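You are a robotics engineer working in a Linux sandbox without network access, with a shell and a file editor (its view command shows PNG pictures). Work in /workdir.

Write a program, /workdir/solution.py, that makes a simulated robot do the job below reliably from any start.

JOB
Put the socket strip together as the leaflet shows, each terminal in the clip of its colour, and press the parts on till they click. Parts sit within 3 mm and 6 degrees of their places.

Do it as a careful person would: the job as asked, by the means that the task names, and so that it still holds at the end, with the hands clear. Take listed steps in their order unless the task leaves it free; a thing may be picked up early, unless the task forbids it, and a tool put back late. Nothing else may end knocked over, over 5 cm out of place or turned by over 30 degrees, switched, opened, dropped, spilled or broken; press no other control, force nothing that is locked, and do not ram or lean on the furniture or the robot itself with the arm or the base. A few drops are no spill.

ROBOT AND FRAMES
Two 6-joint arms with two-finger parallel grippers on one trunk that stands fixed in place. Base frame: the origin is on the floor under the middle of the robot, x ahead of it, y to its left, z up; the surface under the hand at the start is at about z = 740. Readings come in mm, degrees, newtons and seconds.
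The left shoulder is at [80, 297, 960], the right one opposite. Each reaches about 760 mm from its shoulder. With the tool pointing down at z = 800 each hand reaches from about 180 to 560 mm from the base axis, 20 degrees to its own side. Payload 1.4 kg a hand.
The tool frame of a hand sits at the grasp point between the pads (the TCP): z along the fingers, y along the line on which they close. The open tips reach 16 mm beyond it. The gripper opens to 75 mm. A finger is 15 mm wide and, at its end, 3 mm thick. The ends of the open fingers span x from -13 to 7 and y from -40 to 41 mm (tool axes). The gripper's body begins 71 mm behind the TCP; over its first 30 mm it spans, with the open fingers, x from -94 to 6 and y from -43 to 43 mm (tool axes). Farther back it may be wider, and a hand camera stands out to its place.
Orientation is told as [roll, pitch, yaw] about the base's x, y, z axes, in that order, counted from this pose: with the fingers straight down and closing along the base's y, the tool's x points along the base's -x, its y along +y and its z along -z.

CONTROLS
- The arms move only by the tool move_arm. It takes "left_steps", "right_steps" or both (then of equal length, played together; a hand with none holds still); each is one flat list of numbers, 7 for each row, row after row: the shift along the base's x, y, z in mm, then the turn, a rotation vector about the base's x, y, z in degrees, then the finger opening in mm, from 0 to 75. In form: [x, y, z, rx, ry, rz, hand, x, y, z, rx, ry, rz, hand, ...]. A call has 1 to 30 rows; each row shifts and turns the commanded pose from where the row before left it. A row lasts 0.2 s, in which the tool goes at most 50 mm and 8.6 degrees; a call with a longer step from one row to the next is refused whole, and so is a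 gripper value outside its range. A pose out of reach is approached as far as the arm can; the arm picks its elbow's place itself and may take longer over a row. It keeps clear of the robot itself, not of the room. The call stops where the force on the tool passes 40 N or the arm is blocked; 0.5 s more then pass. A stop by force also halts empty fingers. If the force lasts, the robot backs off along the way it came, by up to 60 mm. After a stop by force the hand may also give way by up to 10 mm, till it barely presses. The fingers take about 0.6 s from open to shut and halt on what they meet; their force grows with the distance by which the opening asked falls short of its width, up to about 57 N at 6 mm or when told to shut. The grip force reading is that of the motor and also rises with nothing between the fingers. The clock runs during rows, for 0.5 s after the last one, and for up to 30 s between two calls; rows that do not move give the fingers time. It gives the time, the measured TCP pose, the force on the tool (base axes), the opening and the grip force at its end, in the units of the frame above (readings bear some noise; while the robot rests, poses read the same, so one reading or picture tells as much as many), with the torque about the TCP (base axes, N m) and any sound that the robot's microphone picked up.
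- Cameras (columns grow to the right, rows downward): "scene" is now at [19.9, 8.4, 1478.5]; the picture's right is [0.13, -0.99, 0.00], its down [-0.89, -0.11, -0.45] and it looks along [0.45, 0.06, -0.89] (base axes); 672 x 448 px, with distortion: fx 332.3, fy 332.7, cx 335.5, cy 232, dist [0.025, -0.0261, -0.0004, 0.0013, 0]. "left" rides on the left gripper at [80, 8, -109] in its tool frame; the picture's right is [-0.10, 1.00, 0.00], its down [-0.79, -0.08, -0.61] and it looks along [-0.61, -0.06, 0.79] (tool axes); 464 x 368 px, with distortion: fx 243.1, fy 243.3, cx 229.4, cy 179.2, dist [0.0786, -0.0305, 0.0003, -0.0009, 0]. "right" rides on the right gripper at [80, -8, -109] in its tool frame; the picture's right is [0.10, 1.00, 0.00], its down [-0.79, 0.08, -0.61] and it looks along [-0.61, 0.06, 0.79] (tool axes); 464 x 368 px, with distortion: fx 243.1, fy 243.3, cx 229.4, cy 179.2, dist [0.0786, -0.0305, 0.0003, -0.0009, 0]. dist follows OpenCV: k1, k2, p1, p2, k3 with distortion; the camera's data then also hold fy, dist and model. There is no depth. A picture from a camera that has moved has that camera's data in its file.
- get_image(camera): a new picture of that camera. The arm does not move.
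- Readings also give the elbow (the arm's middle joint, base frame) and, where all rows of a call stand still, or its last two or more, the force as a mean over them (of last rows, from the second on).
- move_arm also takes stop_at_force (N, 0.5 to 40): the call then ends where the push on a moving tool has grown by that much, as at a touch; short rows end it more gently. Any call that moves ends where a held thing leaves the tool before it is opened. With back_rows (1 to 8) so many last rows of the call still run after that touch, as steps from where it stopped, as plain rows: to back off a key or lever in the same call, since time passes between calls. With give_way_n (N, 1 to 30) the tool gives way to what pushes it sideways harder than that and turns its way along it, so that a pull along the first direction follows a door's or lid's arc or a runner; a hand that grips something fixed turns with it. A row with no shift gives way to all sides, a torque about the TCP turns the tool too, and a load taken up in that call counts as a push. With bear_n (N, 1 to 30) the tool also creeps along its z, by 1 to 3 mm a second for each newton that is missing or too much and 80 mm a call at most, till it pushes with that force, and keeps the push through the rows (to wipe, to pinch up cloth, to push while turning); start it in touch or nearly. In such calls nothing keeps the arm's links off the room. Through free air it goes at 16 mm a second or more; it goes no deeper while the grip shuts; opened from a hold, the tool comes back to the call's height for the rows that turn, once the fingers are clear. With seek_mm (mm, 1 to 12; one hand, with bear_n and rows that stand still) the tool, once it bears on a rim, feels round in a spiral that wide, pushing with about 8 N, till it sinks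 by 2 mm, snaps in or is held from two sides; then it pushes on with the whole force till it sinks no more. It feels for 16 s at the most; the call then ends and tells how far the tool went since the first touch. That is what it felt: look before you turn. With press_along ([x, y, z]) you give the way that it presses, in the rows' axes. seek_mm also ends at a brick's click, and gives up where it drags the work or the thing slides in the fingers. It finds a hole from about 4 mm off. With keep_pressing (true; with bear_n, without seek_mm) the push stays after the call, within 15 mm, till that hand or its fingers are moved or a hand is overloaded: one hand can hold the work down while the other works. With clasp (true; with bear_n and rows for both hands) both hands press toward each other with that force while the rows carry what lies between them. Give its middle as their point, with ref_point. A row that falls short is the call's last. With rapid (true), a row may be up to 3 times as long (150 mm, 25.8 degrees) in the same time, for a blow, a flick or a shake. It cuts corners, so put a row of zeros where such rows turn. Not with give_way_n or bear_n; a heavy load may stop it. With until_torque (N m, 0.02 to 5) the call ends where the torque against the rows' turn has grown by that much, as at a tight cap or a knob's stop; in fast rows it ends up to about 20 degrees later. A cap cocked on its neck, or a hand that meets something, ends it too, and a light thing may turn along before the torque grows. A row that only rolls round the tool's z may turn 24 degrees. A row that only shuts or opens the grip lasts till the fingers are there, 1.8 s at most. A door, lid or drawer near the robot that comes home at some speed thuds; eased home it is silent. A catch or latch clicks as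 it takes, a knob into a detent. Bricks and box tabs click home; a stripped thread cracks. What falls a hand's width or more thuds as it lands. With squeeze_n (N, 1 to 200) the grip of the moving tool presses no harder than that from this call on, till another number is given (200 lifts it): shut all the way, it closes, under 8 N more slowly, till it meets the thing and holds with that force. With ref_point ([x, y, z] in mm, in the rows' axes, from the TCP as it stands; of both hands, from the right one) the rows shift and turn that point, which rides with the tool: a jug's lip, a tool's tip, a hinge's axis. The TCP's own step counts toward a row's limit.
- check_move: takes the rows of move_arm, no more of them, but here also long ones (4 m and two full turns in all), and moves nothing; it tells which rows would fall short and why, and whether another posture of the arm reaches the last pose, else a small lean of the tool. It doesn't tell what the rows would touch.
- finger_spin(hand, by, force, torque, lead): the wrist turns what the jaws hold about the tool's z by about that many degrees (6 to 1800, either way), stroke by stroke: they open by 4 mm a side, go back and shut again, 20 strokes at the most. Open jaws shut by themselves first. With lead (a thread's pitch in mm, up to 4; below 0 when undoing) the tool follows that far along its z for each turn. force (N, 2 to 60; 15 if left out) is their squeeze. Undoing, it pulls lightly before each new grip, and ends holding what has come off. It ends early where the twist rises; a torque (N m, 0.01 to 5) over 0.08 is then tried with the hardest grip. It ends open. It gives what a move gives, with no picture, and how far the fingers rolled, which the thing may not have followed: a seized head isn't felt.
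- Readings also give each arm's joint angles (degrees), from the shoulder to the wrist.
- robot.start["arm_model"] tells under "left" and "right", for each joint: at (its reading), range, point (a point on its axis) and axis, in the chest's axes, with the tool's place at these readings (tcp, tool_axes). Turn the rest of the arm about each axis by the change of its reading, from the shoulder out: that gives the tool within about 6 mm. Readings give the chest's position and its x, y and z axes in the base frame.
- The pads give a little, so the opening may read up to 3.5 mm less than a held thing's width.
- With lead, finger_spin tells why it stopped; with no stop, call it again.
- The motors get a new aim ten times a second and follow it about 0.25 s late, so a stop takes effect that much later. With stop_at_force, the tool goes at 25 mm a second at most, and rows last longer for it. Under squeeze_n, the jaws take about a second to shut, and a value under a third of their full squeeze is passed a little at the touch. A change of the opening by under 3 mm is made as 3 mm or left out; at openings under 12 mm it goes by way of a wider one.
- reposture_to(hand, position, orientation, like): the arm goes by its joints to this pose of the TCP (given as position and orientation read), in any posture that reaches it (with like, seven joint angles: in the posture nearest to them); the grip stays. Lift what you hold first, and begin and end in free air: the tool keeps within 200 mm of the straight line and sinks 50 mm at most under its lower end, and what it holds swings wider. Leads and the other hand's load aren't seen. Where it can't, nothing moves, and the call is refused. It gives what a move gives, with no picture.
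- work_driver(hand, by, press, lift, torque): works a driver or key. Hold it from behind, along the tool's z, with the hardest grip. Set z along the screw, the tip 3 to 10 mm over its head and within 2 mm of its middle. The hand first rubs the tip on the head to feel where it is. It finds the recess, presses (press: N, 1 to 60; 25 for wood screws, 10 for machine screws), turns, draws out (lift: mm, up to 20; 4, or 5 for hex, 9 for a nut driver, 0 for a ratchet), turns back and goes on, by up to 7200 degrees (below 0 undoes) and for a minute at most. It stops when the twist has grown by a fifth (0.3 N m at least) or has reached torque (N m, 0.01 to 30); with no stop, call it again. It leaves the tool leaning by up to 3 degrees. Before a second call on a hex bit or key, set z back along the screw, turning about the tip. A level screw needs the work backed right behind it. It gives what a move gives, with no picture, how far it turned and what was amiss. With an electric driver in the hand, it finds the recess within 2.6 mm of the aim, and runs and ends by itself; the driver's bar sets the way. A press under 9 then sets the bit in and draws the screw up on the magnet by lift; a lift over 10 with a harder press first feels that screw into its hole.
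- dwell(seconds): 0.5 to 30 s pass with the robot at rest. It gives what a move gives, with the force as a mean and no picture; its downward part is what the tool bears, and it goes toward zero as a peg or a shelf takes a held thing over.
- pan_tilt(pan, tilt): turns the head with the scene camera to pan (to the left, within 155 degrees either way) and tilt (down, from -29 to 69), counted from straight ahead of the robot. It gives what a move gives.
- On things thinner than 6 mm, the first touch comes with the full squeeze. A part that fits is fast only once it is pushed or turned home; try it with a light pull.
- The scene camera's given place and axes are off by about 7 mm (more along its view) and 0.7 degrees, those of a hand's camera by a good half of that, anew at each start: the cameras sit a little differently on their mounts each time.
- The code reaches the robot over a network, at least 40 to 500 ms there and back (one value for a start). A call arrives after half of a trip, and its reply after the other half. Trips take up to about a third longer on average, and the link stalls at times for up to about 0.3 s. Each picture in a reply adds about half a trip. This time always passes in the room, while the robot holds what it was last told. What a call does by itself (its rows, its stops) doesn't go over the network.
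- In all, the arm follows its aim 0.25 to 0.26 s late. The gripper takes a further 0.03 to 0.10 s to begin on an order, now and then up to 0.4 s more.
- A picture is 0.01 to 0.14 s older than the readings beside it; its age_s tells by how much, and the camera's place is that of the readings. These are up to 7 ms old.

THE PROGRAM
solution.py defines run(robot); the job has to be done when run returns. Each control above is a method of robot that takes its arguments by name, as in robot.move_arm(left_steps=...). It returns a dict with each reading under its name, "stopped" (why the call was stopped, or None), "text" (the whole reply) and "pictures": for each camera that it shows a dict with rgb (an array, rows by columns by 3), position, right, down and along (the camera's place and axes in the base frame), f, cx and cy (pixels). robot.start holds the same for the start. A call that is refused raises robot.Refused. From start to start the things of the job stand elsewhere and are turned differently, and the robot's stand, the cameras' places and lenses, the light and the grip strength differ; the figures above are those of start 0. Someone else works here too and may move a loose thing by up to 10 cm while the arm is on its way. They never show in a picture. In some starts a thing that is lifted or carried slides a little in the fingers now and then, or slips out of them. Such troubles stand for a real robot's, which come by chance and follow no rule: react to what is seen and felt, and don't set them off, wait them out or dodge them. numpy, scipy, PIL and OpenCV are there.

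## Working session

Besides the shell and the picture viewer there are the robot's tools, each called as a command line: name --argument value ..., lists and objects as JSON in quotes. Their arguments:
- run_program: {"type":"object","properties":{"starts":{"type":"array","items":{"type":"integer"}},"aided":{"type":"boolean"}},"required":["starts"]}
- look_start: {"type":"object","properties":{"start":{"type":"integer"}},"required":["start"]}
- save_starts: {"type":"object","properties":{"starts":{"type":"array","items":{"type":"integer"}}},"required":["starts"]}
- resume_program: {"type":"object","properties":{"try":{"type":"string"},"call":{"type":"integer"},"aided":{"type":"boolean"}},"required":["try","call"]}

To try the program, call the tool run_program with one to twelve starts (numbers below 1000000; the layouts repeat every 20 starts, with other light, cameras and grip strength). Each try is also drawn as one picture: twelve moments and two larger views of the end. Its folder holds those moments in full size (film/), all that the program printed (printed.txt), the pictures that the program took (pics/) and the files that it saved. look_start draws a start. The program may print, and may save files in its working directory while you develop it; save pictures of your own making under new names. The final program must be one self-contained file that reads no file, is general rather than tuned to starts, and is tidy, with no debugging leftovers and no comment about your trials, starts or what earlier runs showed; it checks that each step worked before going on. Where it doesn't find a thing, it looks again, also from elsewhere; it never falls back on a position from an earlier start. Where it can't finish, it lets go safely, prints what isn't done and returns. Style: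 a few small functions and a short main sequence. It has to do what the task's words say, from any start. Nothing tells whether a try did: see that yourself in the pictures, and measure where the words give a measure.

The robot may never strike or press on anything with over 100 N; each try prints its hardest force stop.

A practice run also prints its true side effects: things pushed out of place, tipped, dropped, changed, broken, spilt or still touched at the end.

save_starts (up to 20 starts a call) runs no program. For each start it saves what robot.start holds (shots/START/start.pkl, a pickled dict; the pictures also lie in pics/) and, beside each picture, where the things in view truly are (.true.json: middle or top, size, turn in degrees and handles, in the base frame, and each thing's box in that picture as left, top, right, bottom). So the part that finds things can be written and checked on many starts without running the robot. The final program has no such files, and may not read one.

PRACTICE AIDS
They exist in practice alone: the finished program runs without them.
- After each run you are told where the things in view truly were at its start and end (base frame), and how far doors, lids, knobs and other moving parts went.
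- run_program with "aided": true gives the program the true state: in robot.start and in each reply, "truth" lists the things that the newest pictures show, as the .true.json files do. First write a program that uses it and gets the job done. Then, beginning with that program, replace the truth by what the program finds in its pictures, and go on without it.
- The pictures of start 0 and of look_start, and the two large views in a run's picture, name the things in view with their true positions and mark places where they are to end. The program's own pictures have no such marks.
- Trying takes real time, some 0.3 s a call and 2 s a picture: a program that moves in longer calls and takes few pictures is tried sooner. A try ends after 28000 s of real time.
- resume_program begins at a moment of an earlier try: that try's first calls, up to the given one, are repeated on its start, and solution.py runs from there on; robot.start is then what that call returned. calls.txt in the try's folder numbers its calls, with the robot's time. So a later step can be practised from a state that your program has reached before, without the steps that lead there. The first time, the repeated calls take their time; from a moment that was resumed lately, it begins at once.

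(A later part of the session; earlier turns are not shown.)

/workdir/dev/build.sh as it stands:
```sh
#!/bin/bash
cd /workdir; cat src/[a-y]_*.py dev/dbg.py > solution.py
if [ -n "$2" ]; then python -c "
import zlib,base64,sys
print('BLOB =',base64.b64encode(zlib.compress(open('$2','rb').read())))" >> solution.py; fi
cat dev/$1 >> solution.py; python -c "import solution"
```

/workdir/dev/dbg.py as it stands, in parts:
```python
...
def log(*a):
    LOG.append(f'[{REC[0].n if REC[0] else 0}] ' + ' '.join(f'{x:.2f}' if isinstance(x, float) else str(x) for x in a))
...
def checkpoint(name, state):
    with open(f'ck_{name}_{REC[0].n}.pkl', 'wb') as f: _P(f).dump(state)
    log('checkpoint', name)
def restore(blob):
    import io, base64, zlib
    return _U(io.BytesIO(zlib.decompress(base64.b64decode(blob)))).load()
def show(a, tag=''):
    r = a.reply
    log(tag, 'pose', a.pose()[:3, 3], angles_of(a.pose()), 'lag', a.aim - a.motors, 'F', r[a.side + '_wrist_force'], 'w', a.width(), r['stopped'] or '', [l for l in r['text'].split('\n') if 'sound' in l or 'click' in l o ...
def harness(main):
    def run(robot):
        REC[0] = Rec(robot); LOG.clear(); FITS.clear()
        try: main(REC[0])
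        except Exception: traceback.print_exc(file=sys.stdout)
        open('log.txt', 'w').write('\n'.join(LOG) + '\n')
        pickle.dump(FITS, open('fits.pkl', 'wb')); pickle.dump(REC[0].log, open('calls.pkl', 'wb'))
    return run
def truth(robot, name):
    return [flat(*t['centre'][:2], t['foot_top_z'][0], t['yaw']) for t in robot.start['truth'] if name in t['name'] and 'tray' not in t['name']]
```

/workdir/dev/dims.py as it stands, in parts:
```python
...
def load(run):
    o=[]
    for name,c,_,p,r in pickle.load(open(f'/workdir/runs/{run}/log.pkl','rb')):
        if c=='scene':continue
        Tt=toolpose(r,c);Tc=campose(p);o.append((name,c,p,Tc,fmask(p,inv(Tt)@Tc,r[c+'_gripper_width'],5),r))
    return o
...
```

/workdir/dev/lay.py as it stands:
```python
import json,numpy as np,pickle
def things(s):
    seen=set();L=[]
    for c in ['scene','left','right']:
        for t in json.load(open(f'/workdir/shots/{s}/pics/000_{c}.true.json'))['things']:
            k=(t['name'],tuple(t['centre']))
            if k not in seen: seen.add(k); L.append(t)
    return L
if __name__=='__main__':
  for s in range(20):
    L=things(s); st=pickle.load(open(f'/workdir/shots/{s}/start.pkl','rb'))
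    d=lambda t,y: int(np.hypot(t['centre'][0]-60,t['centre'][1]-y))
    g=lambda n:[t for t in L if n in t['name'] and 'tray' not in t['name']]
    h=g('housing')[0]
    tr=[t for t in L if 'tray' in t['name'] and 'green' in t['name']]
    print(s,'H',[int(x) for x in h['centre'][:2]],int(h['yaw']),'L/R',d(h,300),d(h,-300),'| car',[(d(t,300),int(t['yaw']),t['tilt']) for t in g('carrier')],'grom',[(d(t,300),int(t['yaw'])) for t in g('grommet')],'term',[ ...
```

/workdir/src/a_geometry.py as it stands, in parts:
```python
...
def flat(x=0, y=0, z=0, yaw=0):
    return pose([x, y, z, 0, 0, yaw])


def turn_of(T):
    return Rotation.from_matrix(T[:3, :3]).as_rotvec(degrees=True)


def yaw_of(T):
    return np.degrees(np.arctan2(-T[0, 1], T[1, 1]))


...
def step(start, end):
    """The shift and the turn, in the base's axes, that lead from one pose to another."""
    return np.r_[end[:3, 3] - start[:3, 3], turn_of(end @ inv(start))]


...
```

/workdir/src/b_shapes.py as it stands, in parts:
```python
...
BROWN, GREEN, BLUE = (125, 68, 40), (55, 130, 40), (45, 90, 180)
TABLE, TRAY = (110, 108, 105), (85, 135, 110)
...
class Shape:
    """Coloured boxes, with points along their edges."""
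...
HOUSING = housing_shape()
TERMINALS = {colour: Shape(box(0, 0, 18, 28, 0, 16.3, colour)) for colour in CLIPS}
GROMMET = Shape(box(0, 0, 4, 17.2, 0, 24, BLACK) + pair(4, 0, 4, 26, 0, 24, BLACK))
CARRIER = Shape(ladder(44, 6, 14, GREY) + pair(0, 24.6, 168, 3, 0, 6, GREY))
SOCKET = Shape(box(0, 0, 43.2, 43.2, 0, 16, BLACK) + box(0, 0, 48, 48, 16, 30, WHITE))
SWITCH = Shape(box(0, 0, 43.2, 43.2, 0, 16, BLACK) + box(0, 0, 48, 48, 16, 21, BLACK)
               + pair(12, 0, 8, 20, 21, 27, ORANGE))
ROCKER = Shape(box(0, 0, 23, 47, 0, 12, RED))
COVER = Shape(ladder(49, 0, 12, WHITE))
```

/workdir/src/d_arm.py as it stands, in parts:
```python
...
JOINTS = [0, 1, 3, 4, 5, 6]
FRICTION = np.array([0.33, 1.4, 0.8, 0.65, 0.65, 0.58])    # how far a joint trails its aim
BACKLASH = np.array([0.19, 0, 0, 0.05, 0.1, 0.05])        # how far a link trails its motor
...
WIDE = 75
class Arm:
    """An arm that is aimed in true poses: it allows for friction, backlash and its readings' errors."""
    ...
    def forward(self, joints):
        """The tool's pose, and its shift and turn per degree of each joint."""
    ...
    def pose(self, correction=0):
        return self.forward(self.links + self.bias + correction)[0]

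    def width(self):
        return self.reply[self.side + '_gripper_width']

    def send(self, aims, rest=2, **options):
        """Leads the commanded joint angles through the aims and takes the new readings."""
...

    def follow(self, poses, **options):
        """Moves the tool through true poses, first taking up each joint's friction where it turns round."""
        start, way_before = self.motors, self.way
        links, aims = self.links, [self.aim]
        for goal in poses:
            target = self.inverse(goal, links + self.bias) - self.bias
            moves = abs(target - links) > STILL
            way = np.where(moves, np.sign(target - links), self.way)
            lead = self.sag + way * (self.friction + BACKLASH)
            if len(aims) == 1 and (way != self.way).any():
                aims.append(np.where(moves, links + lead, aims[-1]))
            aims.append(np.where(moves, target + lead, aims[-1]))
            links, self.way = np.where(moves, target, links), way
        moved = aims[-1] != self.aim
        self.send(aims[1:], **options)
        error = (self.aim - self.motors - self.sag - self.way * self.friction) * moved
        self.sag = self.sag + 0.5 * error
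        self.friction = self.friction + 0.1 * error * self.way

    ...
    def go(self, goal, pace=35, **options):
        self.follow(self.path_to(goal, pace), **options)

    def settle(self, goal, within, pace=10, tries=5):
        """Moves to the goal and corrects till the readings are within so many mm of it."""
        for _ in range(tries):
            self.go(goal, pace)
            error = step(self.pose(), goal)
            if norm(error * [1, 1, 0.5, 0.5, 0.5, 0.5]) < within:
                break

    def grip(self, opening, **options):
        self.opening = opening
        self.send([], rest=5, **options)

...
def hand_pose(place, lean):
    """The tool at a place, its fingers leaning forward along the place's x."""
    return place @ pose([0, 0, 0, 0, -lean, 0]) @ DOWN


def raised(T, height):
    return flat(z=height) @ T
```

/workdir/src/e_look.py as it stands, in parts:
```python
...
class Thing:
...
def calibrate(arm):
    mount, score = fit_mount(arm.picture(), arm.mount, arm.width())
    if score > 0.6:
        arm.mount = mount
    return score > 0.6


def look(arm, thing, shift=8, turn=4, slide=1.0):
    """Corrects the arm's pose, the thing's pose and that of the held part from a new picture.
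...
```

```bash
cd /workdir; python -c "import matplotlib" ; cat > dev/p3.py <<'E'
import pickle,numpy as np,cv2,glob
im=np.full((700,1750,3),255,np.uint8)
for r,f in enumerate(sorted(glob.glob('runs/*/D.pkl'))[-2:]):
    D=pickle.load(open(f,'rb'))
    for c,(tag,j) in enumerate([('a',2),('a',3),('a',1),('a',0),('a',4),('b',2),('c',2)]):
        A=np.array([(d[2][j],d[2][j]-d[3][j]) for d in D if d[0]==tag and d[1]==j]);A[:,0]-=A[:,0].mean()
        sx=110/abs(A[:,0]).max();P=np.c_[125+250*c+A[:,0]*sx,175+350*r-A[:,1]*90].astype(np.int32)
        for y in(-1.5,-1,-.5,0,.5,1,1.5): cv2.line(im,(250*c+5,int(175+350*r-y*90)),(250*c+245,int(175+350*r-y*90)),(200,200,200) if y else (100,100,100))
        cv2.polylines(im,[P],False,(255,0,0));[cv2.circle(im,tuple(map(int,p)),2,(0,0,255),-1) for p in P];cv2.putText(im,f'{tag} j{j+1} +-{abs(A[:,0]).max():.1f}',(250*c+10,350*r+20),0,.5,0)
cv2.imwrite('pics/m0.png',im)
E
python dev/p3.py
```

```text
Traceback (most recent call last):
  File "<string>", line 1, in <module>
    import matplotlib
ModuleNotFoundError: No module named 'matplotlib'
```

View /workdir/pics/m0.png

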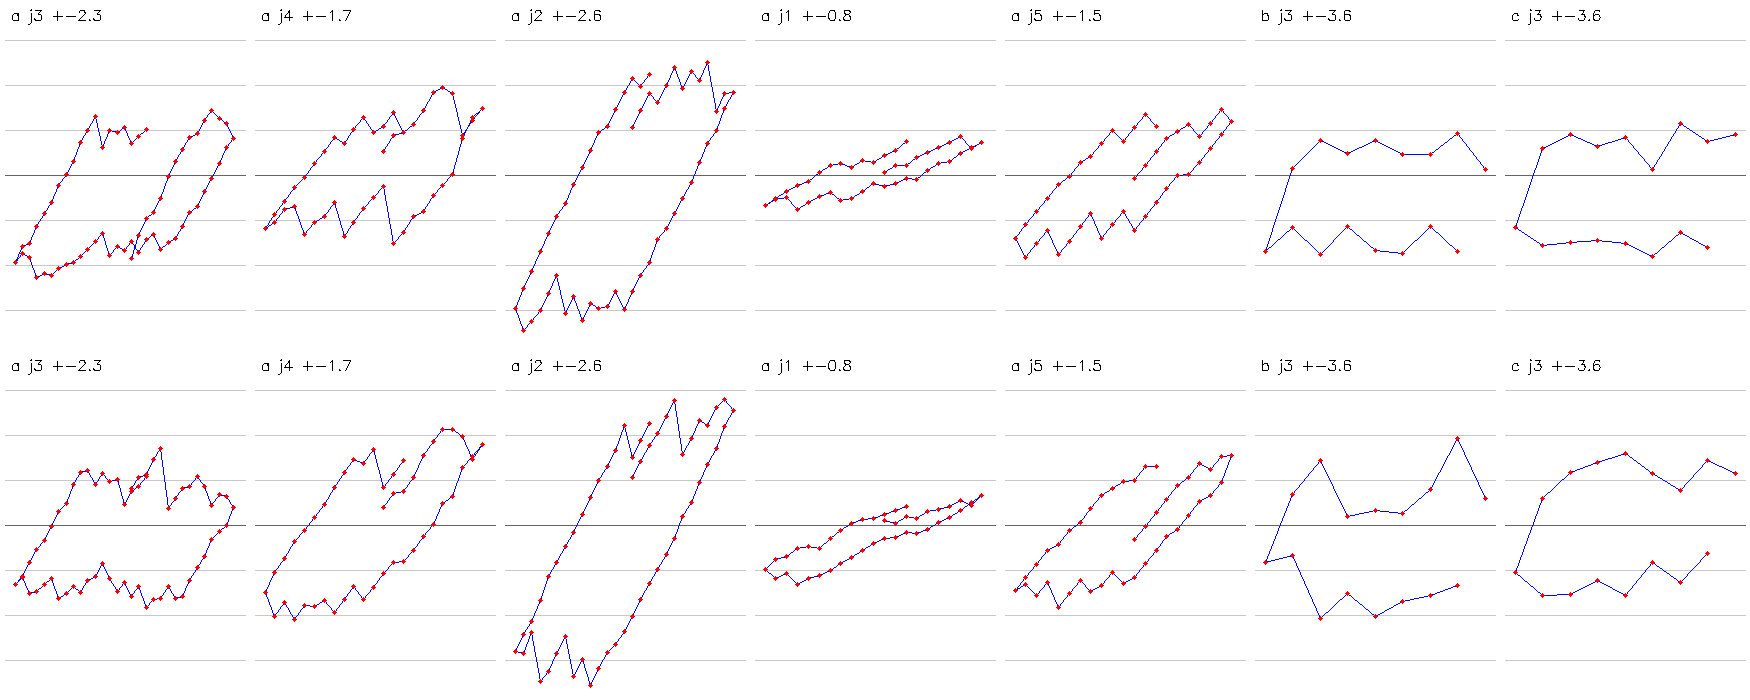

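```bash
cd /workdir/dev; python - <<'E'
s=open('../src/d_arm.py').read()
s=s.replace("def follow(self, poses, **options):","def follow(self, poses, free=True, **options):")
s=s.replace("* moved\n","* moved * free\n").replace("self.sag + 0.5 * error","self.sag + 0.25 * error").replace("self.friction + 0.1 * error","self.friction + 0.08 * error")
open('../src/d_arm.py','w').write(s)
E
cat > x3.py <<'E'
def main(robot):
    L, R = Arm(robot, 'left'), Arm(robot, 'right')
    R.go(hand_pose(flat(280, -380, 960, 0), 10))
    g = hand_pose(flat(375, 165, 830, -65), 10)
    L.go(raised(g, 20))
    for i in range(5): L.go(g, 11); L.go(raised(g, 20), 11)
    for h, n in ((6, 1), (12, 1), (12, 2), (12, 4), (24, 1), (24, 3), (24, 8)):
        E = []
        for i in range(9):
            L.follow([raised(g, h)], free=False)
            L.follow([raised(g, z) for z in np.linspace(h, 0, n + 1)[1:]], free=False)
            E.append(np.r_[step(L.pose(), g)[:3], L.aim - L.motors])
        log(h, n, 'mean', np.mean(E, 0), 'sd', np.std(E, 0))
run = harness(main)
E
./build.sh x3.py
```

```text
(no output)
```

run_program --starts '[3]' --aided true

```text
start 3: the program ran to its end; ended at 227 s after 138 calls; force stops 0; side effects: none; picture: runs/010_start3/film.png
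truly, at the start (base frame, mm): socket housing middle [503.0, 50.0, 759.0], turned -59.0 degrees; cable grommet middle [478.0, 371.0, 756.0], turned -88.0 degrees; cable grommet middle [482.0, 281.0, 756.0], turned -88.0 degrees; brown terminal middle [413.0, 253.0, 752.0], turned -88.0 degrees; green terminal middle [407.0, 393.0, 752.0], turned -88.0 degrees; blue terminal middle [410.0, 323.0, 752.0], turned -88.0 degrees; carrier frame middle [585.0, 331.0, 751.0], turned -88.0 degrees; socket module middle [478.0, -164.0, 759.0], turned -99.0 degrees; socket module middle [453.0, -322.0, 759.0], turned -99.0 degrees; switch module middle [465.0, -243.0, 757.0], turned -99.0 degrees; switch rocker middle [393.0, -191.0, 750.0], turned -99.0 degrees; switch rocker middle [380.0, -270.0, 750.0], turned -99.0 degrees; cover frame middle [559.0, -258.0, 750.0], turned -99.0 degrees; green module tray middle [485.0, -247.0, 746.0], turned -99.0 degrees; green terminal tray middle [510.0, 327.0, 746.0], turned -88.0 degrees
truly, at the end (base frame, mm): socket housing middle [503.0, 50.0, 759.0], turned -59.0 degrees; cable grommet middle [478.0, 371.0, 756.0], turned -88.0 degrees; cable grommet middle [482.0, 281.0, 756.0], turned -88.0 degrees; brown terminal middle [413.0, 253.0, 752.0], turned -88.0 degrees; green terminal middle [407.0, 393.0, 752.0], turned -88.0 degrees; blue terminal middle [410.0, 323.0, 752.0], turned -88.0 degrees; carrier frame middle [585.0, 331.0, 751.0], turned -88.0 degrees; socket module middle [478.0, -164.0, 759.0], turned -99.0 degrees; socket module middle [453.0, -322.0, 759.0], turned -99.0 degrees; switch module middle [465.0, -243.0, 757.0], turned -99.0 degrees; switch rocker middle [393.0, -191.0, 750.0], turned -99.0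 degrees; switch rocker middle [380.0, -270.0, 750.0], turned -99.0 degrees; cover frame middle [559.0, -258.0, 750.0], turned -99.0 degrees; green terminal tray middle [510.0, 327.0, 746.0], turned -88.0 degrees; green module tray middle [485.0, -247.0, 746.0], turned -99.0 degrees; socket leaflet middle [780.0, 60.0, 873.0], turned -90.0 degrees
```

```bash
cd /workdir; cat runs/010*/log.txt; cd dev; cat > x2.py <<'E'
def main(robot):
    L, R, H, T = restore(BLOB)
    L.sag = np.array([-.1, -.15, -.15, 0, -.1, 0]); L.friction = np.array([.33, 1.25, .65, .5, .6, .5])
    seat = lambda: H.pose @ flat(-50, 0, 3.3) @ inv(L.in_hand)
    off = np.zeros(2)
    for i in range(22):
        L.follow([raised(flat(*off) @ seat(), 17)], free=False)
        L.follow([raised(flat(*off) @ seat(), z) for z in (12, 7, 0)], free=False)
        look(L, H, 1, .5, .3); LOG.pop()
        rel = inv(H.pose @ flat(-50, 0, 3.3)) @ L.pose() @ L.in_hand
        log(i, 'off', off, 'rel', rel[:3, 3], turn_of(rel), 'lag', L.aim - L.motors, 'F', L.reply['left_wrist_force'], H.pose[:2, 3])
        off = off + 0.4 * step(L.pose(), seat())[:2]
run = harness(main)
E
./build.sh x2.py runs/007_start0/ck_hover_33.pkl
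```

```text
[30] 6 1 mean [ 0.44 -0.1   0.13  0.04  1.04  0.64 -0.73 -0.01 -0.1 ] sd [0.71 0.59 0.56 0.32 0.17 0.25 0.18 0.6  0.59]
[48] 12 1 mean [ 0.47 -0.07  1.72  0.07  0.75  0.65 -0.6  -0.1   0.44] sd [0.65 0.63 0.63 0.33 0.19 0.2  0.15 0.63 0.27]
[66] 12 2 mean [ 0.51 -0.16  0.87  0.12  0.98  0.53 -0.56 -0.04  0.17] sd [0.83 0.37 0.86 0.31 0.12 0.27 0.27 0.64 0.55]
[84] 12 4 mean [-0.07  0.22  0.68  0.03  0.91  0.69 -0.6  -0.01 -0.2 ] sd [0.45 0.49 0.22 0.32 0.14 0.22 0.18 0.63 0.51]
[102] 24 1 mean [ 1.9  -0.71  3.46 -0.21  0.66  0.32 -0.41 -0.16 -0.03] sd [0.73 0.41 1.09 0.37 0.15 0.26 0.33 0.61 0.59]
[120] 24 3 mean [ 0.32  0.04  1.69 -0.36  0.9   0.44 -0.32 -0.13 -0.09] sd [0.61 0.33 0.64 0.24 0.15 0.27 0.24 0.55 0.54]
[138] 24 8 mean [-0.04  0.08  2.09 -0.45  0.83  0.43 -0.18 -0.2  -0.52] sd [0.4  0.38 0.48 0.22 0.06 0.13 0.22 0.65 0.38]
```

resume_program --try "007_start0" --call 33

```text
start 0: the program ran to its end; ended at 137 s after 66 calls; force stops 0; side effects: strip brown is still touched; picture: runs/011_start0/film.png
truly, at the start (base frame, mm): socket housing middle [400.0, 121.0, 759.0], turned -65.0 degrees; cable grommet middle [358.0, 449.0, 756.0], turned -80.0 degrees; cable grommet middle [374.0, 360.0, 756.0], turned -80.0 degrees; brown terminal middle [309.0, 323.0, 752.0], turned -80.0 degrees; green terminal middle [285.0, 461.0, 752.0], turned -80.0 degrees; blue terminal middle [297.0, 392.0, 752.0], turned -80.0 degrees; carrier frame middle [469.0, 422.0, 751.0], turned -80.0 degrees; socket module middle [376.0, -86.0, 759.0], turned -93.0 degrees; socket module middle [366.0, -246.0, 759.0], turned -93.0 degrees; switch module middle [371.0, -166.0, 757.0], turned -93.0 degrees; switch rocker middle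 [294.0, -121.0, 750.0], turned -93.0 degrees; switch rocker middle [289.0, -201.0, 750.0], turned -93.0 degrees; cover frame middle [466.0, -171.0, 750.0], turned -93.0 degrees; green module tray middle [391.0, -167.0, 746.0], turned -93.0 degrees; green terminal tray middle [395.0, 410.0, 746.0], turned -80.0 degrees; socket leaflet middle [680.0, 110.0, 873.0], turned -90.0 degrees
truly, at the end (base frame, mm): socket housing middle [398.0, 127.0, 759.0], turned -66.0 degrees; cable grommet middle [374.0, 360.0, 756.0], turned -80.0 degrees; brown terminal middle [378.0, 172.0, 754.0], turned -66.0 degrees; blue terminal middle [297.0, 392.0, 752.0], turned -80.0 degrees; carrier frame middle [469.0, 423.0, 751.0], turned -80.0 degrees; socket module middle [376.0, -86.0, 759.0], turned -93.0 degrees; socket module middle [366.0, -246.0, 759.0], turned -93.0 degrees; switch module middle [371.0, -166.0, 757.0], turned -93.0 degrees; switch rocker middle [294.0, -121.0, 750.0], turned -93.0 degrees; switch rocker middle [289.0, -201.0, 750.0], turned -93.0 degrees; cover frame middle [466.0, -171.0, 750.0], turned -93.0 degrees; green terminal tray middle [395.0, 410.0, 746.0], turned -80.0 degrees; socket leaflet middle [680.0, 110.0, 873.0], turned -90.0 degrees; green module tray middle [391.0, -167.0, 746.0], turned -93.0 degrees; spray rose middle [540.0, -505.0, 754.0], turned -90.0 degrees; swirl ring middle [540.0, -580.0, 754.0], turned -90.0 degrees
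```

```bash
cd /workdir; cat runs/011*/log.txt
```

```text
[3] 0 off [0. 0.] rel [-2.08 -1.29  4.45] [-0.06 -0.04 -0.14] lag [ 0.32  2.01 -0.03 -1.12 -0.53 -0.28] F [-1.5, 1.2, 7.7] [394.71 120.17]
[6] 1 off [ 0.82 -0.54] rel [0.42 0.14 0.88] [ 0.03 -0.05  0.23] lag [ 0.2   1.3   0.33 -0.45  0.5   0.3 ] F [1.2, 0.6, 5.7] [394.71 120.06]
[9] 2 off [ 0.7  -0.42] rel [0.94 0.13 0.99] [-0.03  0.19  0.17] lag [ 0.14  1.23  0.62 -0.86 -0.84  0.24] F [1.1, 1.0, 5.6] [394.45 120.4 ]
[12] 3 off [ 0.48 -0.07] rel [-1.06 -0.97  4.66] [-0.17  0.14  0.07] lag [-0.42  1.95  0.37 -1.47  0.54 -0.65] F [-0.7, -1.3, 7.1] [394.33 120.56]
[15] 4 off [ 0.98 -0.28] rel [-2.05 -0.27  4.68] [ 0.09  0.37 -0.17] lag [ 0.19  2.1   0.28 -1.5   0.23 -0.36] F [0.5, 0.4, 5.5] [394.3  120.52]
[18] 5 off [ 1.42 -0.92] rel [-1.11 -0.79  4.71] [-0.28  0.66  0.24] lag [ 0.19  1.77  0.8  -2.14  0.26  0.34] F [-1.3, 0.8, 5.8] [394.33 120.56]
[21] 6 off [ 1.81 -1.11] rel [0.49 0.29 0.97] [-0.01  0.21 -0.08] lag [-0.5   1.33  0.37 -0.81  0.34 -0.47] F [-0.6, -1.1, 5.9] [394.53 120.72]
[24] 7 off [ 1.6  -0.95] rel [0.75 0.26 1.03] [-0.13  0.08  0.02] lag [ 0.25  1.38  0.34 -0.79  0.54 -0.39] F [-0.7, -0.3, 6.3] [394.33 120.87]
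[27] 8 off [ 1.36 -0.72] rel [0.69 0.23 1.03] [-0.04  0.28 -0.07] lag [ 0.14  1.38  0.4  -0.91  0.33 -0.39] F [-0.2, 0.7, 5.4] [393.77 121.16]
[30] 9 off [ 1.13 -0.47] rel [-0.76 -2.13  4.54] [-0.59  0.18  0.03] lag [-0.36  1.87  0.53 -1.81 -0.37 -0.27] F [-0.4, 0.3, 7.5] [393.96 121.38]
[33] 10 off [ 1.94 -0.4 ] rel [-1.23  0.19  4.73] [-0.2   0.29  0.15] lag [ 0.27  1.98  0.41 -1.64 -0.75 -0.25] F [-0.3, 0.4, 8.0] [393.92 121.34]
[36] 11 off [ 2.03 -0.85] rel [0.58 0.3  1.08] [-0.08  0.35  0.1 ] lag [ 0.17  1.37  0.45 -1.04  0.3  -0.24] F [0.7, 0.0, 4.2] [393.73 121.69]
[39] 12 off [ 1.79 -0.64] rel [-1.52 -1.02  4.72] [-0.38  0.2  -0.13] lag [-0.24  2.05  0.19 -1.65 -0.5  -0.2 ] F [-2.4, -0.8, 7.2] [393.86 121.98]
[42] 13 off [ 2.35 -1.02] rel [0.62 0.21 1.08] [-0.24  0.35 -0.03] lag [ 0.18  1.44  0.4  -1.1   0.5  -0.53] F [0.3, 0.6, 5.5] [393.43 122.27]
[45] 14 off [ 2.11 -0.79] rel [0.86 0.21 1.01] [-0.13  0.23  0.07] lag [-0.48  1.31  0.43 -0.92 -0.78 -0.43] F [-0.5, -1.2, 6.1] [393.35 122.56]
[48] 15 off [ 1.85 -0.49] rel [0.1  0.58 3.89] [-0.19  0.2  -0.03] lag [ 0.27  1.76  0.54 -1.49  0.51 -0.5 ] F [-0.6, 0.3, 6.0] [393.18 122.76]
[51] 16 off [ 1.59 -0.54] rel [0.61 0.18 1.04] [-0.19  0.26  0.1 ] lag [ 0.25  1.21  0.61 -1.08  0.45 -0.51] F [-0.3, 0.3, 5.9] [393.14 123.16]
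[54] 17 off [ 1.37 -0.32] rel [0.86 0.13 0.97] [-0.23 -0.24  0.1 ] lag [-0.32  1.38  0.28 -0.54 -0.38 -0.55] F [-0.3, -0.6, 6.2] [393.1  123.35]
[57] 18 off [ 1.16 -0.08] rel [-2.27 -1.38  4.8 ] [-0.49  0.49  0.07] lag [ 0.33  1.88  0.62 -2.14  0.56 -0.38] F [-2.2, 0.8, 7.5] [393.14 123.36]
[60] 19 off [ 1.94 -0.64] rel [0.78 0.07 1.05] [-0.16  0.22  0.1 ] lag [ 0.19  1.31  0.48 -0.95 -0.75 -0.39] F [-1.7, 1.4, 5.2] [393.11 123.69]
[63] 20 off [ 1.75 -0.35] rel [-1.81  0.43  4.6 ] [-0.11  0.61  0.18] lag [ 0.23  1.81  0.66 -1.88  0.17  0.31] F [-1.9, 0.6, 7.2] [393.17 123.62]
[66] 21 off [ 1.84 -0.99] rel [ 0.51 -0.05  1.04] [-0.3   0.33  0.16] lag [ 0.23  1.28  0.56 -1.16  0.5   0.19] F [-1.3, 1.4, 5.3] [392.94 123.82]
```

```bash
cd /workdir/src; python - <<'E'
s=open('d_arm.py').read()
s=s.replace("FRICTION = np.array([0.33, 1.4, 0.8, 0.65, 0.65, 0.58])    # how far","STIFFNESS = np.radians([80, 80, 80, 10, 10, 10])          # N m per degree\nFRICTION = np.array([0.3, 1.2, 0.65, 0.5, 0.58, 0.5])     # how far")
s=s.replace('''    def grip(self''','''    def bear(self, force):
        """Bears straight down on what the tool touches, with about so many newtons."""
        lead = -force * np.degrees(self.forward(self.links + self.bias)[1][2]) / 1000 / STIFFNESS
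        self.way = np.sign(lead) * (abs(lead) > 1)
        self.send(list(np.linspace(self.aim, self.motors + self.sag + lead + self.way * self.friction, 4)[1:]))
        return 'click' in self.reply['text']

    def grip(self''')
open('d_arm.py','w').write(s)
E
cat > f_work.py <<'E'
# ---------------------------------------------------------------- taking and fitting a part

LEAN = 10


class Fitting:
    """How a kind of part is held and where it goes."""

    def __init__(self, shape, width, grasp, turn, height, lead_in):
        self.shape, self.width, self.grasp, self.turn = shape, width, grasp, turn
        self.height, self.lead_in = height, lead_in


def pick(arm, part, grasp, width):
    def goal():
        return part.pose @ grasp

    arm.opening = min(width + 24, WIDE)
    arm.go(raised(arm.pose(), max(0, 860 - arm.pose()[2, 3])))
    arm.go(raised(goal(), 860 - goal()[2, 3]))
    arm.go(raised(goal(), 65), 20)
    look(arm, part)
    arm.go(raised(goal(), 22), 12)
    look(arm, part, 2, 2)
    arm.settle(goal(), 1.2, 6)
    look(arm, part, 2, 2)
    log('grasp err', step(arm.pose(), goal()))
    arm.grip(0)
    show(arm, 'closed')
    seen = inv(arm.pose()) @ part.pose
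    wanted = inv(grasp)
    pitch = turn_of(seen @ grasp)[1]
    arm.held, arm.in_hand = part, pose([0, 0, 0, 0, pitch, 0]) @ wanted
    arm.in_hand[[0, 2], 3] = seen[[0, 2], 3]
    arm.go(raised(arm.pose(), 860 - arm.pose()[2, 3]), 15)


def insert(arm, strip, seat, lead_in):
    def goal(height, offset=(0, 0, 0)):
        return strip.pose @ flat(*offset[:2], height) @ seat @ flat(yaw=offset[2]) @ inv(arm.in_hand)

    def miss():
        error = inv(strip.pose @ flat(*seat[:3, 3])) @ arm.pose() @ arm.in_hand @ inv(flat(yaw=yaw_of(seat)))
        return np.r_[error[:3, 3], turn_of(error)]

    arm.go(goal(890 - goal(0)[2, 3]))
    arm.go(goal(max(lead_in + 25, 50 - seat[2, 3])), 15)
    look(arm, strip, 8, 4, 2)
    arm.go(goal(lead_in + 14), 8)
    look(arm, strip, 2, 1, 0.5)
    offset = np.zeros(3)
    for attempt in range(8):
        arm.follow([goal(lead_in + z, offset) for z in (10, 6, 2, -2, -5)], free=False)
        look(arm, strip, 1.5, 0.7, 0.3)
        log('LAND', arm.held.name, attempt, 'off', offset, 'miss', miss(), 'F', arm.reply[arm.side + '_wrist_force'])
        if miss()[2] < lead_in - 2:
            break
        arm.follow([raised(arm.pose(), 5), goal(lead_in + 14, offset)], free=False)
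        offset = offset - 0.4 * miss()[[0, 1, 5]] * 0
    else:
        return False
    start = arm.pose()
    arm.follow([raised(start, z) for z in np.arange(-3, -miss()[2] - 3, -3)], free=False)
    look(arm, strip, 2, 1, 0.5)
    log('DOWN', miss(), arm.reply[arm.side + '_wrist_force'], [l for l in arm.reply['text'].split('\n')[18:]])
    for force in (8, 14, 20, 26, 32):
        click = arm.bear(force)
        log('BEAR', force, miss(), arm.reply[arm.side + '_wrist_force'], [l for l in arm.reply['text'].split('\n')[20:]])
        if click:
            break
    arm.bear(0)
    look(arm, strip, 2, 1, 1)
    log('HOME', miss())
    part, arm.held = arm.held, None
    arm.grip(min(arm.width() + 10, WIDE))
    arm.go(raised(arm.pose(), 40), 8)
    boxes = part.shape.boxes.copy()
    boxes[:, :2] += seat[:3, 3]
    strip.shape = Shape(np.vstack([strip.shape.boxes, boxes]))
    arm.go(raised(arm.pose(), 880 - arm.pose()[2, 3]), 20)
    look(arm, strip, 4, 2)
    return click


E
cat > ../dev/x4.py <<'E'
def park(a):
    a.go(hand_pose(flat(280, 420 if a.side == 'left' else -420, 940, 0), 10))
def main(robot):
    if 'BLOB' in globals():
        L, R, H, P, k0 = restore(BLOB)
    else:
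        L, R = Arm(robot, 'left'), Arm(robot, 'right'); k0 = 0
        P = {n: truth(robot, n) for n in ('housing', 'brown', 'green terminal', 'blue', 'grommet', 'carrier', 'socket module', 'switch module', 'rocker', 'cover')}
        print({n: len(v) for n, v in P.items()})
        H = Thing('housing', HOUSING, P['housing'][0], TABLE)
        park(L)
        for a, n, sh in ((R, 'cover', COVER), (L, 'carrier', CARRIER)):
            a.go(hand_pose(P[n][0] @ flat(0, 0, 100, 90), 10)); log(calibrate(a), a.mount[:3, 3])
            look(a, Thing(n, sh, P[n][0], TRAY))
            a.go(hand_pose(H.pose @ flat(0, 0, 110, 0 if a is L else 180), 10)); look(a, H); log(a.bias)
            if a is R: park(a)
    jobs = [(L, 'brown', 0, TERMINALS[BROWN], 28, 23, 0, (-50, 3.3), 5), (L, 'green terminal', 0, TERMINALS[GREEN], 28, 23, 0, (0, 3.3), 5),
            (L, 'blue', 0, TERMINALS[BLUE], 28, 23, 0, (50, 3.3), 5), (L, 'grommet', 0, GROMMET, 12, 28, 90, (93.5, 14), 22), (L, 'grommet', 1, GROMMET, 12, 28, 90, (-93.5, 14), 22),
            (L, 'carrier', 0, CARRIER, 59, 23, 0, (0, 32), 6), (R, 'socket module', 0, SOCKET, 48, 35, 180, (54, 30), 16), (R, 'socket module', 1, SOCKET, 48, 35, 180, (-54, 30), 16),
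            (R, 'switch module', 0, SWITCH, 48, 32, 180, (0, 30), 16), (R, 'rocker', 0, ROCKER, 47, 20, 180, (12, 51), 6), (R, 'rocker', 1, ROCKER, 47, 20, 180, (-12, 51), 6),
            (R, 'cover', 0, COVER, 59, 19, 180, (0, 46), 15)]
    for k, (a, n, i, sh, w, gz, turn, (x, z), lead) in enumerate(jobs):
        if k < k0: continue
        checkpoint(f'{k}', (L, R, H, P, k))
        if k == 6: park(L)
        log('=====', n)
        part = Thing(n, sh, P[n][i], TRAY)
        pick(a, part, hand_pose(flat(0, 0, gz, turn), LEAN), w)
        if not insert(a, H, flat(x, 0, z), lead) and a.held: break
run = harness(main)
E
../dev/build.sh x4.py; python - <<'E'
import sys;sys.path.insert(0,'/workdir/dev')
from lay import things
for s in(14,16): print([t['name'] for t in things(s)])
E
```

```text
['socket housing', 'cable grommet', 'cable grommet', 'brown terminal', 'green terminal', 'blue terminal', 'carrier frame', 'socket module', 'socket module', 'switch module', 'switch rocker', 'switch rocker', 'cover frame', 'green terminal tray', 'green module tray', 'socket leaflet']
['socket housing', 'cable grommet', 'cable grommet', 'brown terminal', 'green terminal', 'blue terminal', 'carrier frame', 'socket module', 'socket module', 'switch module', 'switch rocker', 'switch rocker', 'cover frame', 'green terminal tray', 'green module tray', 'socket leaflet']
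```

run_program --starts '[14]' --aided true

```text
start 14: the program ran to its end; ended at 295 s after 163 calls; force stops 0; side effects: none; picture: runs/012_start14/film.png
truly, at the start (base frame, mm): socket housing middle [360.0, 55.0, 759.0], turned -93.0 degrees; cable grommet middle [381.0, 377.0, 756.0], turned -89.0 degrees; cable grommet middle [383.0, 287.0, 756.0], turned -89.0 degrees; brown terminal middle [314.0, 261.0, 752.0], turned -89.0 degrees; green terminal middle [311.0, 401.0, 752.0], turned -89.0 degrees; blue terminal middle [312.0, 331.0, 752.0], turned -89.0 degrees; carrier frame middle [487.0, 334.0, 751.0], turned -89.0 degrees; socket module middle [362.0, -115.0, 759.0], turned -92.0 degrees; socket module middle [356.0, -274.0, 759.0], turned -92.0 degrees; switch module middle [359.0, -194.0, 757.0], turned -92.0 degrees; switch rocker middle [281.0, -151.0, 750.0], turned -92.0 degrees; switch rocker middle [278.0, -231.0, 750.0], turned -92.0 degrees; cover frame middle [454.0, -198.0, 750.0], turned -92.0 degrees; green terminal tray middle [412.0, 333.0, 746.0], turned -89.0 degrees; green module tray middle [379.0, -195.0, 746.0], turned -92.0 degrees; socket leaflet middle [680.0, 60.0, 873.0], turned -90.0 degrees
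truly, at the end (base frame, mm): socket housing middle [410.0, -9.0, 777.0], turned -96.0 degrees; cable grommet middle [401.0, -99.0, 801.0], turned -95.0 degrees; brown terminal middle [414.0, 38.0, 761.0], turned -95.0 degrees; green terminal middle [409.0, -10.0, 771.0], turned -96.0 degrees; blue terminal middle [405.0, -59.0, 780.0], turned -96.0 degrees; carrier frame middle [487.0, 334.0, 751.0], turned -89.0 degrees; socket module middle [362.0, -115.0, 759.0], turned -92.0 degrees; socket module middle [356.0, -274.0, 759.0], turned -92.0 degrees; switch module middle [359.0, -194.0, 757.0], turned -92.0 degrees; switch rocker middle [281.0, -151.0, 750.0], turned -92.0 degrees; switch rocker middle [278.0, -231.0, 750.0], turned -92.0 degrees; cover frame middle [454.0, -198.0, 750.0], turned -92.0 degrees; green module tray middle [379.0, -195.0, 746.0], turned -92.0 degrees; spray rose middle [540.0, -555.0, 754.0], turned -90.0 degrees; socket leaflet middle [680.0, 60.0, 873.0], turned -90.0 degrees; swirl ring middle [540.0, -630.0, 754.0], turned -90.0 degrees
{'housing': 1, 'brown': 1, 'green terminal': 1, 'blue': 1, 'grommet': 2, 'carrier': 1, 'socket module': 2, 'switch module': 1, 'rocker': 2, 'cover': 1}
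Traceback (most recent call last):
  File "solution.py", line 648, in run
    try: main(REC[0])
         ~~~~^^^^^^^^
  File "solution.py", line 682, in main
    pick(a, part, hand_pose(flat(0, 0, gz, turn), LEAN), w)
    ~~~~^^^^^^^^^^^^^^^^^^^^^^^^^^^^^^^^^^^^^^^^^^^^^^^^^^^
  File "solution.py", line 534, in pick
    arm.go(raised(arm.pose(), max(0, 860 - arm.pose()[2, 3])))
    ~~~~~~^^^^^^^^^^^^^^^^^^^^^^^^^^^^^^^^^^^^^^^^^^^^^^^^^^^^
  File "solution.py", line 439, in go
    self.follow(self.path_to(goal, pace), **options)
    ~~~~~~~~~~~^^^^^^^^^^^^^^^^^^^^^^^^^^^^^^^^^^^^^
  File "solution.py", line 419, in follow
    self.send(aims[1:], **options)
    ~~~~~~~~~^^^^^^^^^^^^^^^^^^^^^
  File "solution.py", line 403, in send
    self.links = np.clip(self.links, self.motors - BACKLASH, self.motors + BACKLASH)
                                     ~~~~~~~~~~~~^~~~~~~~~~
TypeError: unsupported operand type(s) for -: 'NoneType' and 'float'
```

```bash
cd /workdir; grep -v ' fit ' runs/012*/log.txt | cut -c1-200
```

```text
[3] True [  81.87   -5.83 -114.09]
[6] [ 0.6   1.97 -2.75  1.34  2.9   0.23]
[9] True [  79.25    9.7  -109.29]
[12] [ 0.32 -1.48  2.15 -3.88  0.25 -1.22]
[12] checkpoint 0
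[12] ===== brown
[23] grasp err [ 0.04 -0.3   0.39  0.08  0.13 -0.02]
[24] closed pose [318.9  262.74 766.88] [ -0.05 -10.27 -87.75] lag [ 0.19  0.68 -0.61  0.46 -0.4   0.27] F [-2.4, 1.0, 1.9] w 26.90  
[32] LAND brown 0 off [0. 0. 0.] miss [ 0.04 -0.32  1.41 -0.15 -0.23  0.3 ] F [-1.8, -0.6, 4.5]
[34] DOWN [ 0.37 -0.21  0.68  0.08 -0.39  0.23] [-0.7, -0.3, 3.9] ['right_elbow: [58.1, -299.2, 1222.9]', "left joints allow a turn about the tool's z of: [60.0, -180.0]", 'chest position: [-0.2, -0.0
[35] BEAR 8 [-0.17 -0.94  0.28  0.06 -0.38  0.21] [1.3, -1.2, 11.0] ['chest position: [-0.3, -0.0, 960.0]', 'chest axes: [[1.0, 0.0, 0.0001], [0.0, 1.0, 0.0], [-0.0001, 0.0, 1.0]]', 'head pan, tilt: [
[36] BEAR 14 [-0.46 -1.36 -0.91  0.06 -0.38  0.21] [-0.3, -1.3, 15.6] ['chest position: [-0.4, -0.1, 960.0]', 'chest axes: [[1.0, 0.0, 0.0002], [0.0, 1.0, 0.0001], [-0.0002, -0.0001, 1.0]]', 'head pan
[37] BEAR 20 [-0.82 -1.95 -1.67 -0.09 -0.29  0.18] [0.8, -1.1, 22.6] ['chest position: [-0.4, -0.1, 960.0]', 'chest axes: [[1.0, 0.0, 0.0003], [0.0, 1.0, 0.0001], [-0.0003, -0.0001, 1.0]]', 'head pan,
[38] BEAR 26 [-2.8  -5.25 -4.31 -0.62  0.04  0.11] [0.2, -1.4, 28.0] ['chest position: [-0.5, -0.1, 960.0]', 'chest axes: [[1.0, 0.0, 0.0003], [0.0, 1.0, 0.0001], [-0.0003, -0.0001, 1.0]]', 'head pan,
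[39] BEAR 32 [-3.65 -6.56 -6.28 -0.93  0.23  0.05] [1.7, -1.9, 33.7] ['chest position: [-0.6, -0.1, 960.0]', 'chest axes: [[1.0, 0.0, 0.0004], [0.0, 1.0, 0.0001], [-0.0004, -0.0001, 1.0]]', 'head pan,
[41] HOME [ 0.47 -0.15 -0.07  0.33 -0.71  0.24]
[45] checkpoint 1
[45] ===== green terminal
[53] grasp err [ 0.29 -1.42 -1.02 -0.17  0.23  0.26]
[54] closed pose [317.02 403.32 767.61] [  0.21  -9.86 -88.54] lag [ 0.51  0.93  0.39 -0.52  0.43 -0.41] F [-1.3, 0.9, 3.2] w 26.90  
[62] LAND green terminal 0 off [0. 0. 0.] miss [ 0.06 -0.56  5.18 -0.07 -0.23  0.1 ] F [-1.9, 0.5, 4.4]
[65] LAND green terminal 1 off [0. 0. 0.] miss [-1.03  1.2   5.66  0.13  0.09  0.36] F [-0.4, 1.5, 5.0]
[68] LAND green terminal 2 off [0. 0. 0.] miss [-0.31  0.5   2.22  0.32 -0.04 -0.04] F [0.5, 0.2, 4.1]
[70] DOWN [-0.35  0.55  2.18  0.31 -0.02 -0.04] [0.6, 0.8, 4.1] ['right_elbow: [58.1, -299.2, 1222.9]', "left joints allow a turn about the tool's z of: [60.0, -180.0]", 'chest position: [-0.3, -0.0, 
[71] BEAR 8 [-0.83  0.02  1.64  0.23  0.07 -0.07] [1.2, -0.8, 10.4] ['chest position: [-0.3, -0.0, 960.0]', 'chest axes: [[1.0, 0.0, 0.0001], [0.0, 1.0, 0.0], [-0.0001, 0.0, 1.0]]', 'head pan, tilt: [
[72] BEAR 14 [-1.54 -0.8   0.32  0.11  0.18 -0.11] [0.4, 0.0, 16.2] ['chest position: [-0.4, -0.0, 960.0]', 'chest axes: [[1.0, 0.0, 0.0002], [0.0, 1.0, 0.0], [-0.0002, 0.0, 1.0]]', 'head pan, tilt: [
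[73] BEAR 20 [-2.83 -2.39 -0.82  0.01  0.28 -0.14] [0.6, 0.4, 22.3] ['chest position: [-0.4, -0.0, 960.0]', 'chest axes: [[1.0, 0.0, 0.0003], [0.0, 1.0, 0.0], [-0.0003, 0.0, 1.0]]', 'head pan, tilt: [
[74] BEAR 26 [-4.58 -4.   -3.03 -0.27  0.64 -0.13] [1.1, -0.7, 27.5] ['chest position: [-0.5, -0.0, 960.0]', 'chest axes: [[1.0, 0.0, 0.0003], [0.0, 1.0, 0.0], [-0.0003, 0.0, 1.0]]', 'head pan, tilt: 
[75] BEAR 32 [-5.76 -5.33 -5.67 -0.5   0.87 -0.2 ] [0.8, -0.9, 33.9] ['chest position: [-0.6, -0.0, 960.0]', 'chest axes: [[1.0, 0.0, 0.0004], [0.0, 1.0, 0.0001], [-0.0004, -0.0001, 1.0]]', 'head pan,
[77] HOME [-0.59  0.2   1.09  0.71 -0.16 -0.1 ]
[81] checkpoint 2
[81] ===== blue
[89] grasp err [ 0.33 -0.82 -0.57  0.05 -0.03 -0.22]
[90] closed pose [319.31 334.68 767.27] [ -0.03 -10.15 -88.  ] lag [-0.29  1.04  0.31 -0.63 -0.45  0.39] F [0.9, -0.1, 3.2] w 26.90  
[98] LAND blue 0 off [0. 0. 0.] miss [-0.1   0.12  2.4  -0.02 -0.18 -0.07] F [-0.3, -1.2, 3.9]
[100] DOWN [-0.26  0.3   2.31 -0.02 -0.29 -0.04] [0.0, -1.5, 4.9] ['right_elbow: [59.0, -299.0, 1223.0]', "left joints allow a turn about the tool's z of: [70.0, -170.0]", 'chest position: [-0.3, -0.0
[101] BEAR 8 [-0.91 -0.43  1.57 -0.12 -0.19 -0.04] [0.1, 0.1, 10.9] ['chest position: [-0.3, -0.0, 960.0]', 'chest axes: [[1.0, 0.0, 0.0001], [0.0, 1.0, 0.0], [-0.0001, 0.0, 1.0]]', 'head pan, tilt: [
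[102] BEAR 14 [-1.68 -1.15 -0.16 -0.22 -0.1  -0.07] [-1.6, 1.0, 16.3] ['chest position: [-0.4, -0.0, 960.0]', 'chest axes: [[1.0, 0.0, 0.0002], [0.0, 1.0, 0.0], [-0.0002, 0.0, 1.0]]', 'head pan, tilt:
[103] BEAR 20 [-2.61 -1.67 -1.13 -0.29  0.1  -0.11] [-0.1, -1.1, 22.4] ['chest position: [-0.4, -0.0, 960.0]', 'chest axes: [[1.0, 0.0, 0.0003], [0.0, 1.0, 0.0], [-0.0003, 0.0, 1.0]]', 'head pan, tilt
[104] BEAR 26 [-5.13 -4.38 -4.27 -0.75  0.53 -0.12] [-0.2, -1.1, 27.9] ['chest position: [-0.5, -0.0, 960.0]', 'chest axes: [[1.0, 0.0, 0.0003], [0.0, 1.0, 0.0], [-0.0003, 0.0, 1.0]]', 'head pan, tilt
[105] BEAR 32 [-6.45 -5.45 -6.74 -0.97  0.84 -0.11] [1.6, -3.0, 34.1] ['chest position: [-0.6, -0.0, 960.0]', 'chest axes: [[1.0, 0.0, 0.0004], [0.0, 1.0, 0.0], [-0.0004, 0.0, 1.0]]', 'head pan, tilt:
[107] HOME [-0.39  0.05  1.04  0.1  -0.39 -0.06]
[111] checkpoint 3
[111] ===== grommet
[119] grasp err [-0.48 -0.8  -0.02  0.03  0.13  0.2 ]
[120] closed pose [388.97 379.42 771.8 ] [  0.05 -10.09   1.87] lag [ 0.42  1.16  0.44 -0.71  0.32  0.6 ] F [-1.8, 0.2, 3.3] w 11.60  
[128] LAND grommet 0 off [0. 0. 0.] miss [-0.65  1.67 25.16  0.03 -0.26  0.21] F [1.6, 0.0, 6.8]
[131] LAND grommet 1 off [0. 0. 0.] miss [ 0.2   0.67 25.22 -0.02 -0.45  0.27] F [0.7, 0.1, 7.2]
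[134] LAND grommet 2 off [0. 0. 0.] miss [-0.63  1.32 25.29  0.17 -0.17  0.32] F [0.3, -0.7, 6.5]
[137] LAND grommet 3 off [0. 0. 0.] miss [-2.41 -0.58 27.39 -0.07  0.13 -0.21] F [2.4, -2.5, 10.0]
[140] LAND grommet 4 off [0. 0. 0.] miss [-0.43  0.74 25.38  0.32 -0.32  0.17] F [1.3, -0.4, 7.4]
[143] LAND grommet 5 off [0. 0. 0.] miss [-0.27  0.4  25.43  0.2  -0.19  0.  ] F [0.1, -0.1, 7.2]
[146] LAND grommet 6 off [0. 0. 0.] miss [-0.35 -0.11 25.48  0.11 -0.13  0.11] F [-0.2, 0.1, 7.1]
[149] LAND grommet 7 off [0. 0. 0.] miss [ 0.22 -1.19 16.03  0.11 -0.13 -0.22] F [0.4, 0.4, 1.6]
[151] DOWN [-0.43 -2.14  3.38  0.27 -0.34 -0.16] [0.0, 0.7, 5.5] ['right_elbow: [59.0, -299.0, 1223.0]', "left joints allow a turn about the tool's z of: [170.0, -70.0]", 'chest position: [-0.2, -0.0,
[152] BEAR 8 [-1.19 -2.52  2.57  0.28 -0.23 -0.25] [2.7, -2.3, 12.1] ['chest position: [-0.3, -0.0, 960.0]', 'chest axes: [[1.0, 0.0, 0.0001], [0.0, 1.0, 0.0], [-0.0001, 0.0, 1.0]]', 'head pan, tilt: 
[153] BEAR 14 [-1.66 -2.64  1.86  0.27 -0.13 -0.25] [1.1, -2.7, 17.7] ['chest position: [-0.4, -0.0, 960.0]', 'chest axes: [[1.0, 0.0, 0.0002], [0.0, 1.0, 0.0], [-0.0002, 0.0, 1.0]]', 'head pan, tilt:
[154] BEAR 20 [-3.06 -3.38  0.53  0.27  0.07 -0.23] [-0.1, -0.4, 24.0] ['chest position: [-0.4, -0.0, 960.0]', 'chest axes: [[1.0, 0.0, 0.0003], [0.0, 1.0, 0.0], [-0.0003, 0.0, 1.0]]', 'head pan, tilt
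[155] BEAR 26 [-5.33 -5.01 -2.66  0.07  0.46 -0.22] [0.8, -1.4, 28.9] ['chest position: [-0.5, -0.0, 960.0]', 'chest axes: [[1.0, 0.0, 0.0003], [0.0, 1.0, 0.0], [-0.0003, 0.0, 1.0]]', 'head pan, tilt:
[156] BEAR 32 [-1.04 -1.71  2.85  0.71 -0.47 -0.2 ] [0.6, -0.5, 4.4] ['chest position: [-0.3, -0.0, 960.0]', 'chest axes: [[1.0, 0.0, 0.0001], [0.0, 1.0, 0.0], [-0.0001, 0.0, 1.0]]', 'head pan, tilt: 
[158] HOME [ 57.76  49.97  72.07   9.13 -11.04  -0.3 ]
[162] checkpoint 4
[162] ===== grommet
```

```bash
cd /workdir; cat > dev/calls.py <<'E'
import pickle,sys,glob
C=pickle.load(open(glob.glob(f'/workdir/runs/{sys.argv[1]}_*')[0]+'/calls.pkl','rb'))
for n,name,kw,o in C:
    ex=[l for l in o['text'].split('\n') if not l.startswith(('time','left_','right_','chest','head','left joints','right joints')) and name!='get_image']
    if ex or o.get('stopped'): print(n,name,o.get('stopped'),ex,[k for k in o if 'ound' in k])
E
python dev/calls.py 012; sed -n '/^\[149\]/,$p' runs/012*/log.txt | grep ' fit '
```

```text
36 move_arm None ['heard: snap'] []
72 move_arm None ['heard: snap'] []
102 move_arm None ['heard: snap'] []
156 move_arm stopped in row 5 (left hand): the arm was blocked; the commanded pose is now the measured one ['stops so far: 1', 'stopped in row 5 (left hand): the arm was blocked; the commanded pose is now the measured one'] []
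157 move_arm None ['stops so far: 1'] []
159 move_arm None ['stops so far: 1'] []
160 move_arm None ['stops so far: 1'] []
161 move_arm None ["left hand out of reach, approached as far as the arm can: row 1 (row 1: the arm can't take that pose from this posture; short by 43.0 mm and 6.0 degrees)", 'stops so far: 1'] []
163 move_arm None ['stops so far: 1'] []
[149]    fit 45 housing [ 0.04  0.11 -0.02 -0.12 -0.05  0.   -0.8  -0.26  0.12 -0.02 -0.01 -0.01  0.03 -0.   -0.03] score [0.86 0.75] [143.  29.]
[151]    fit 46 housing [-0.   -0.04  0.01  0.04 -0.03 -0.    0.17  0.28 -0.07  0.11  0.03  0.1  -0.01  0.01 -0.02] score [0.84 0.68] [139.  19.]
[158]    fit 47 housing [ 0.09  0.02 -0.01 -0.   -0.02  0.04 -1.41  0.84  0.4  -0.12  0.04 -0.2   0.01 -0.03  0.01] score [0.05 0.75] [40. 29.]
[162]    fit 48 housing [0. 0. 0. 0. 0. 0. 0. 0. 0.] score [0.] [0.]
```

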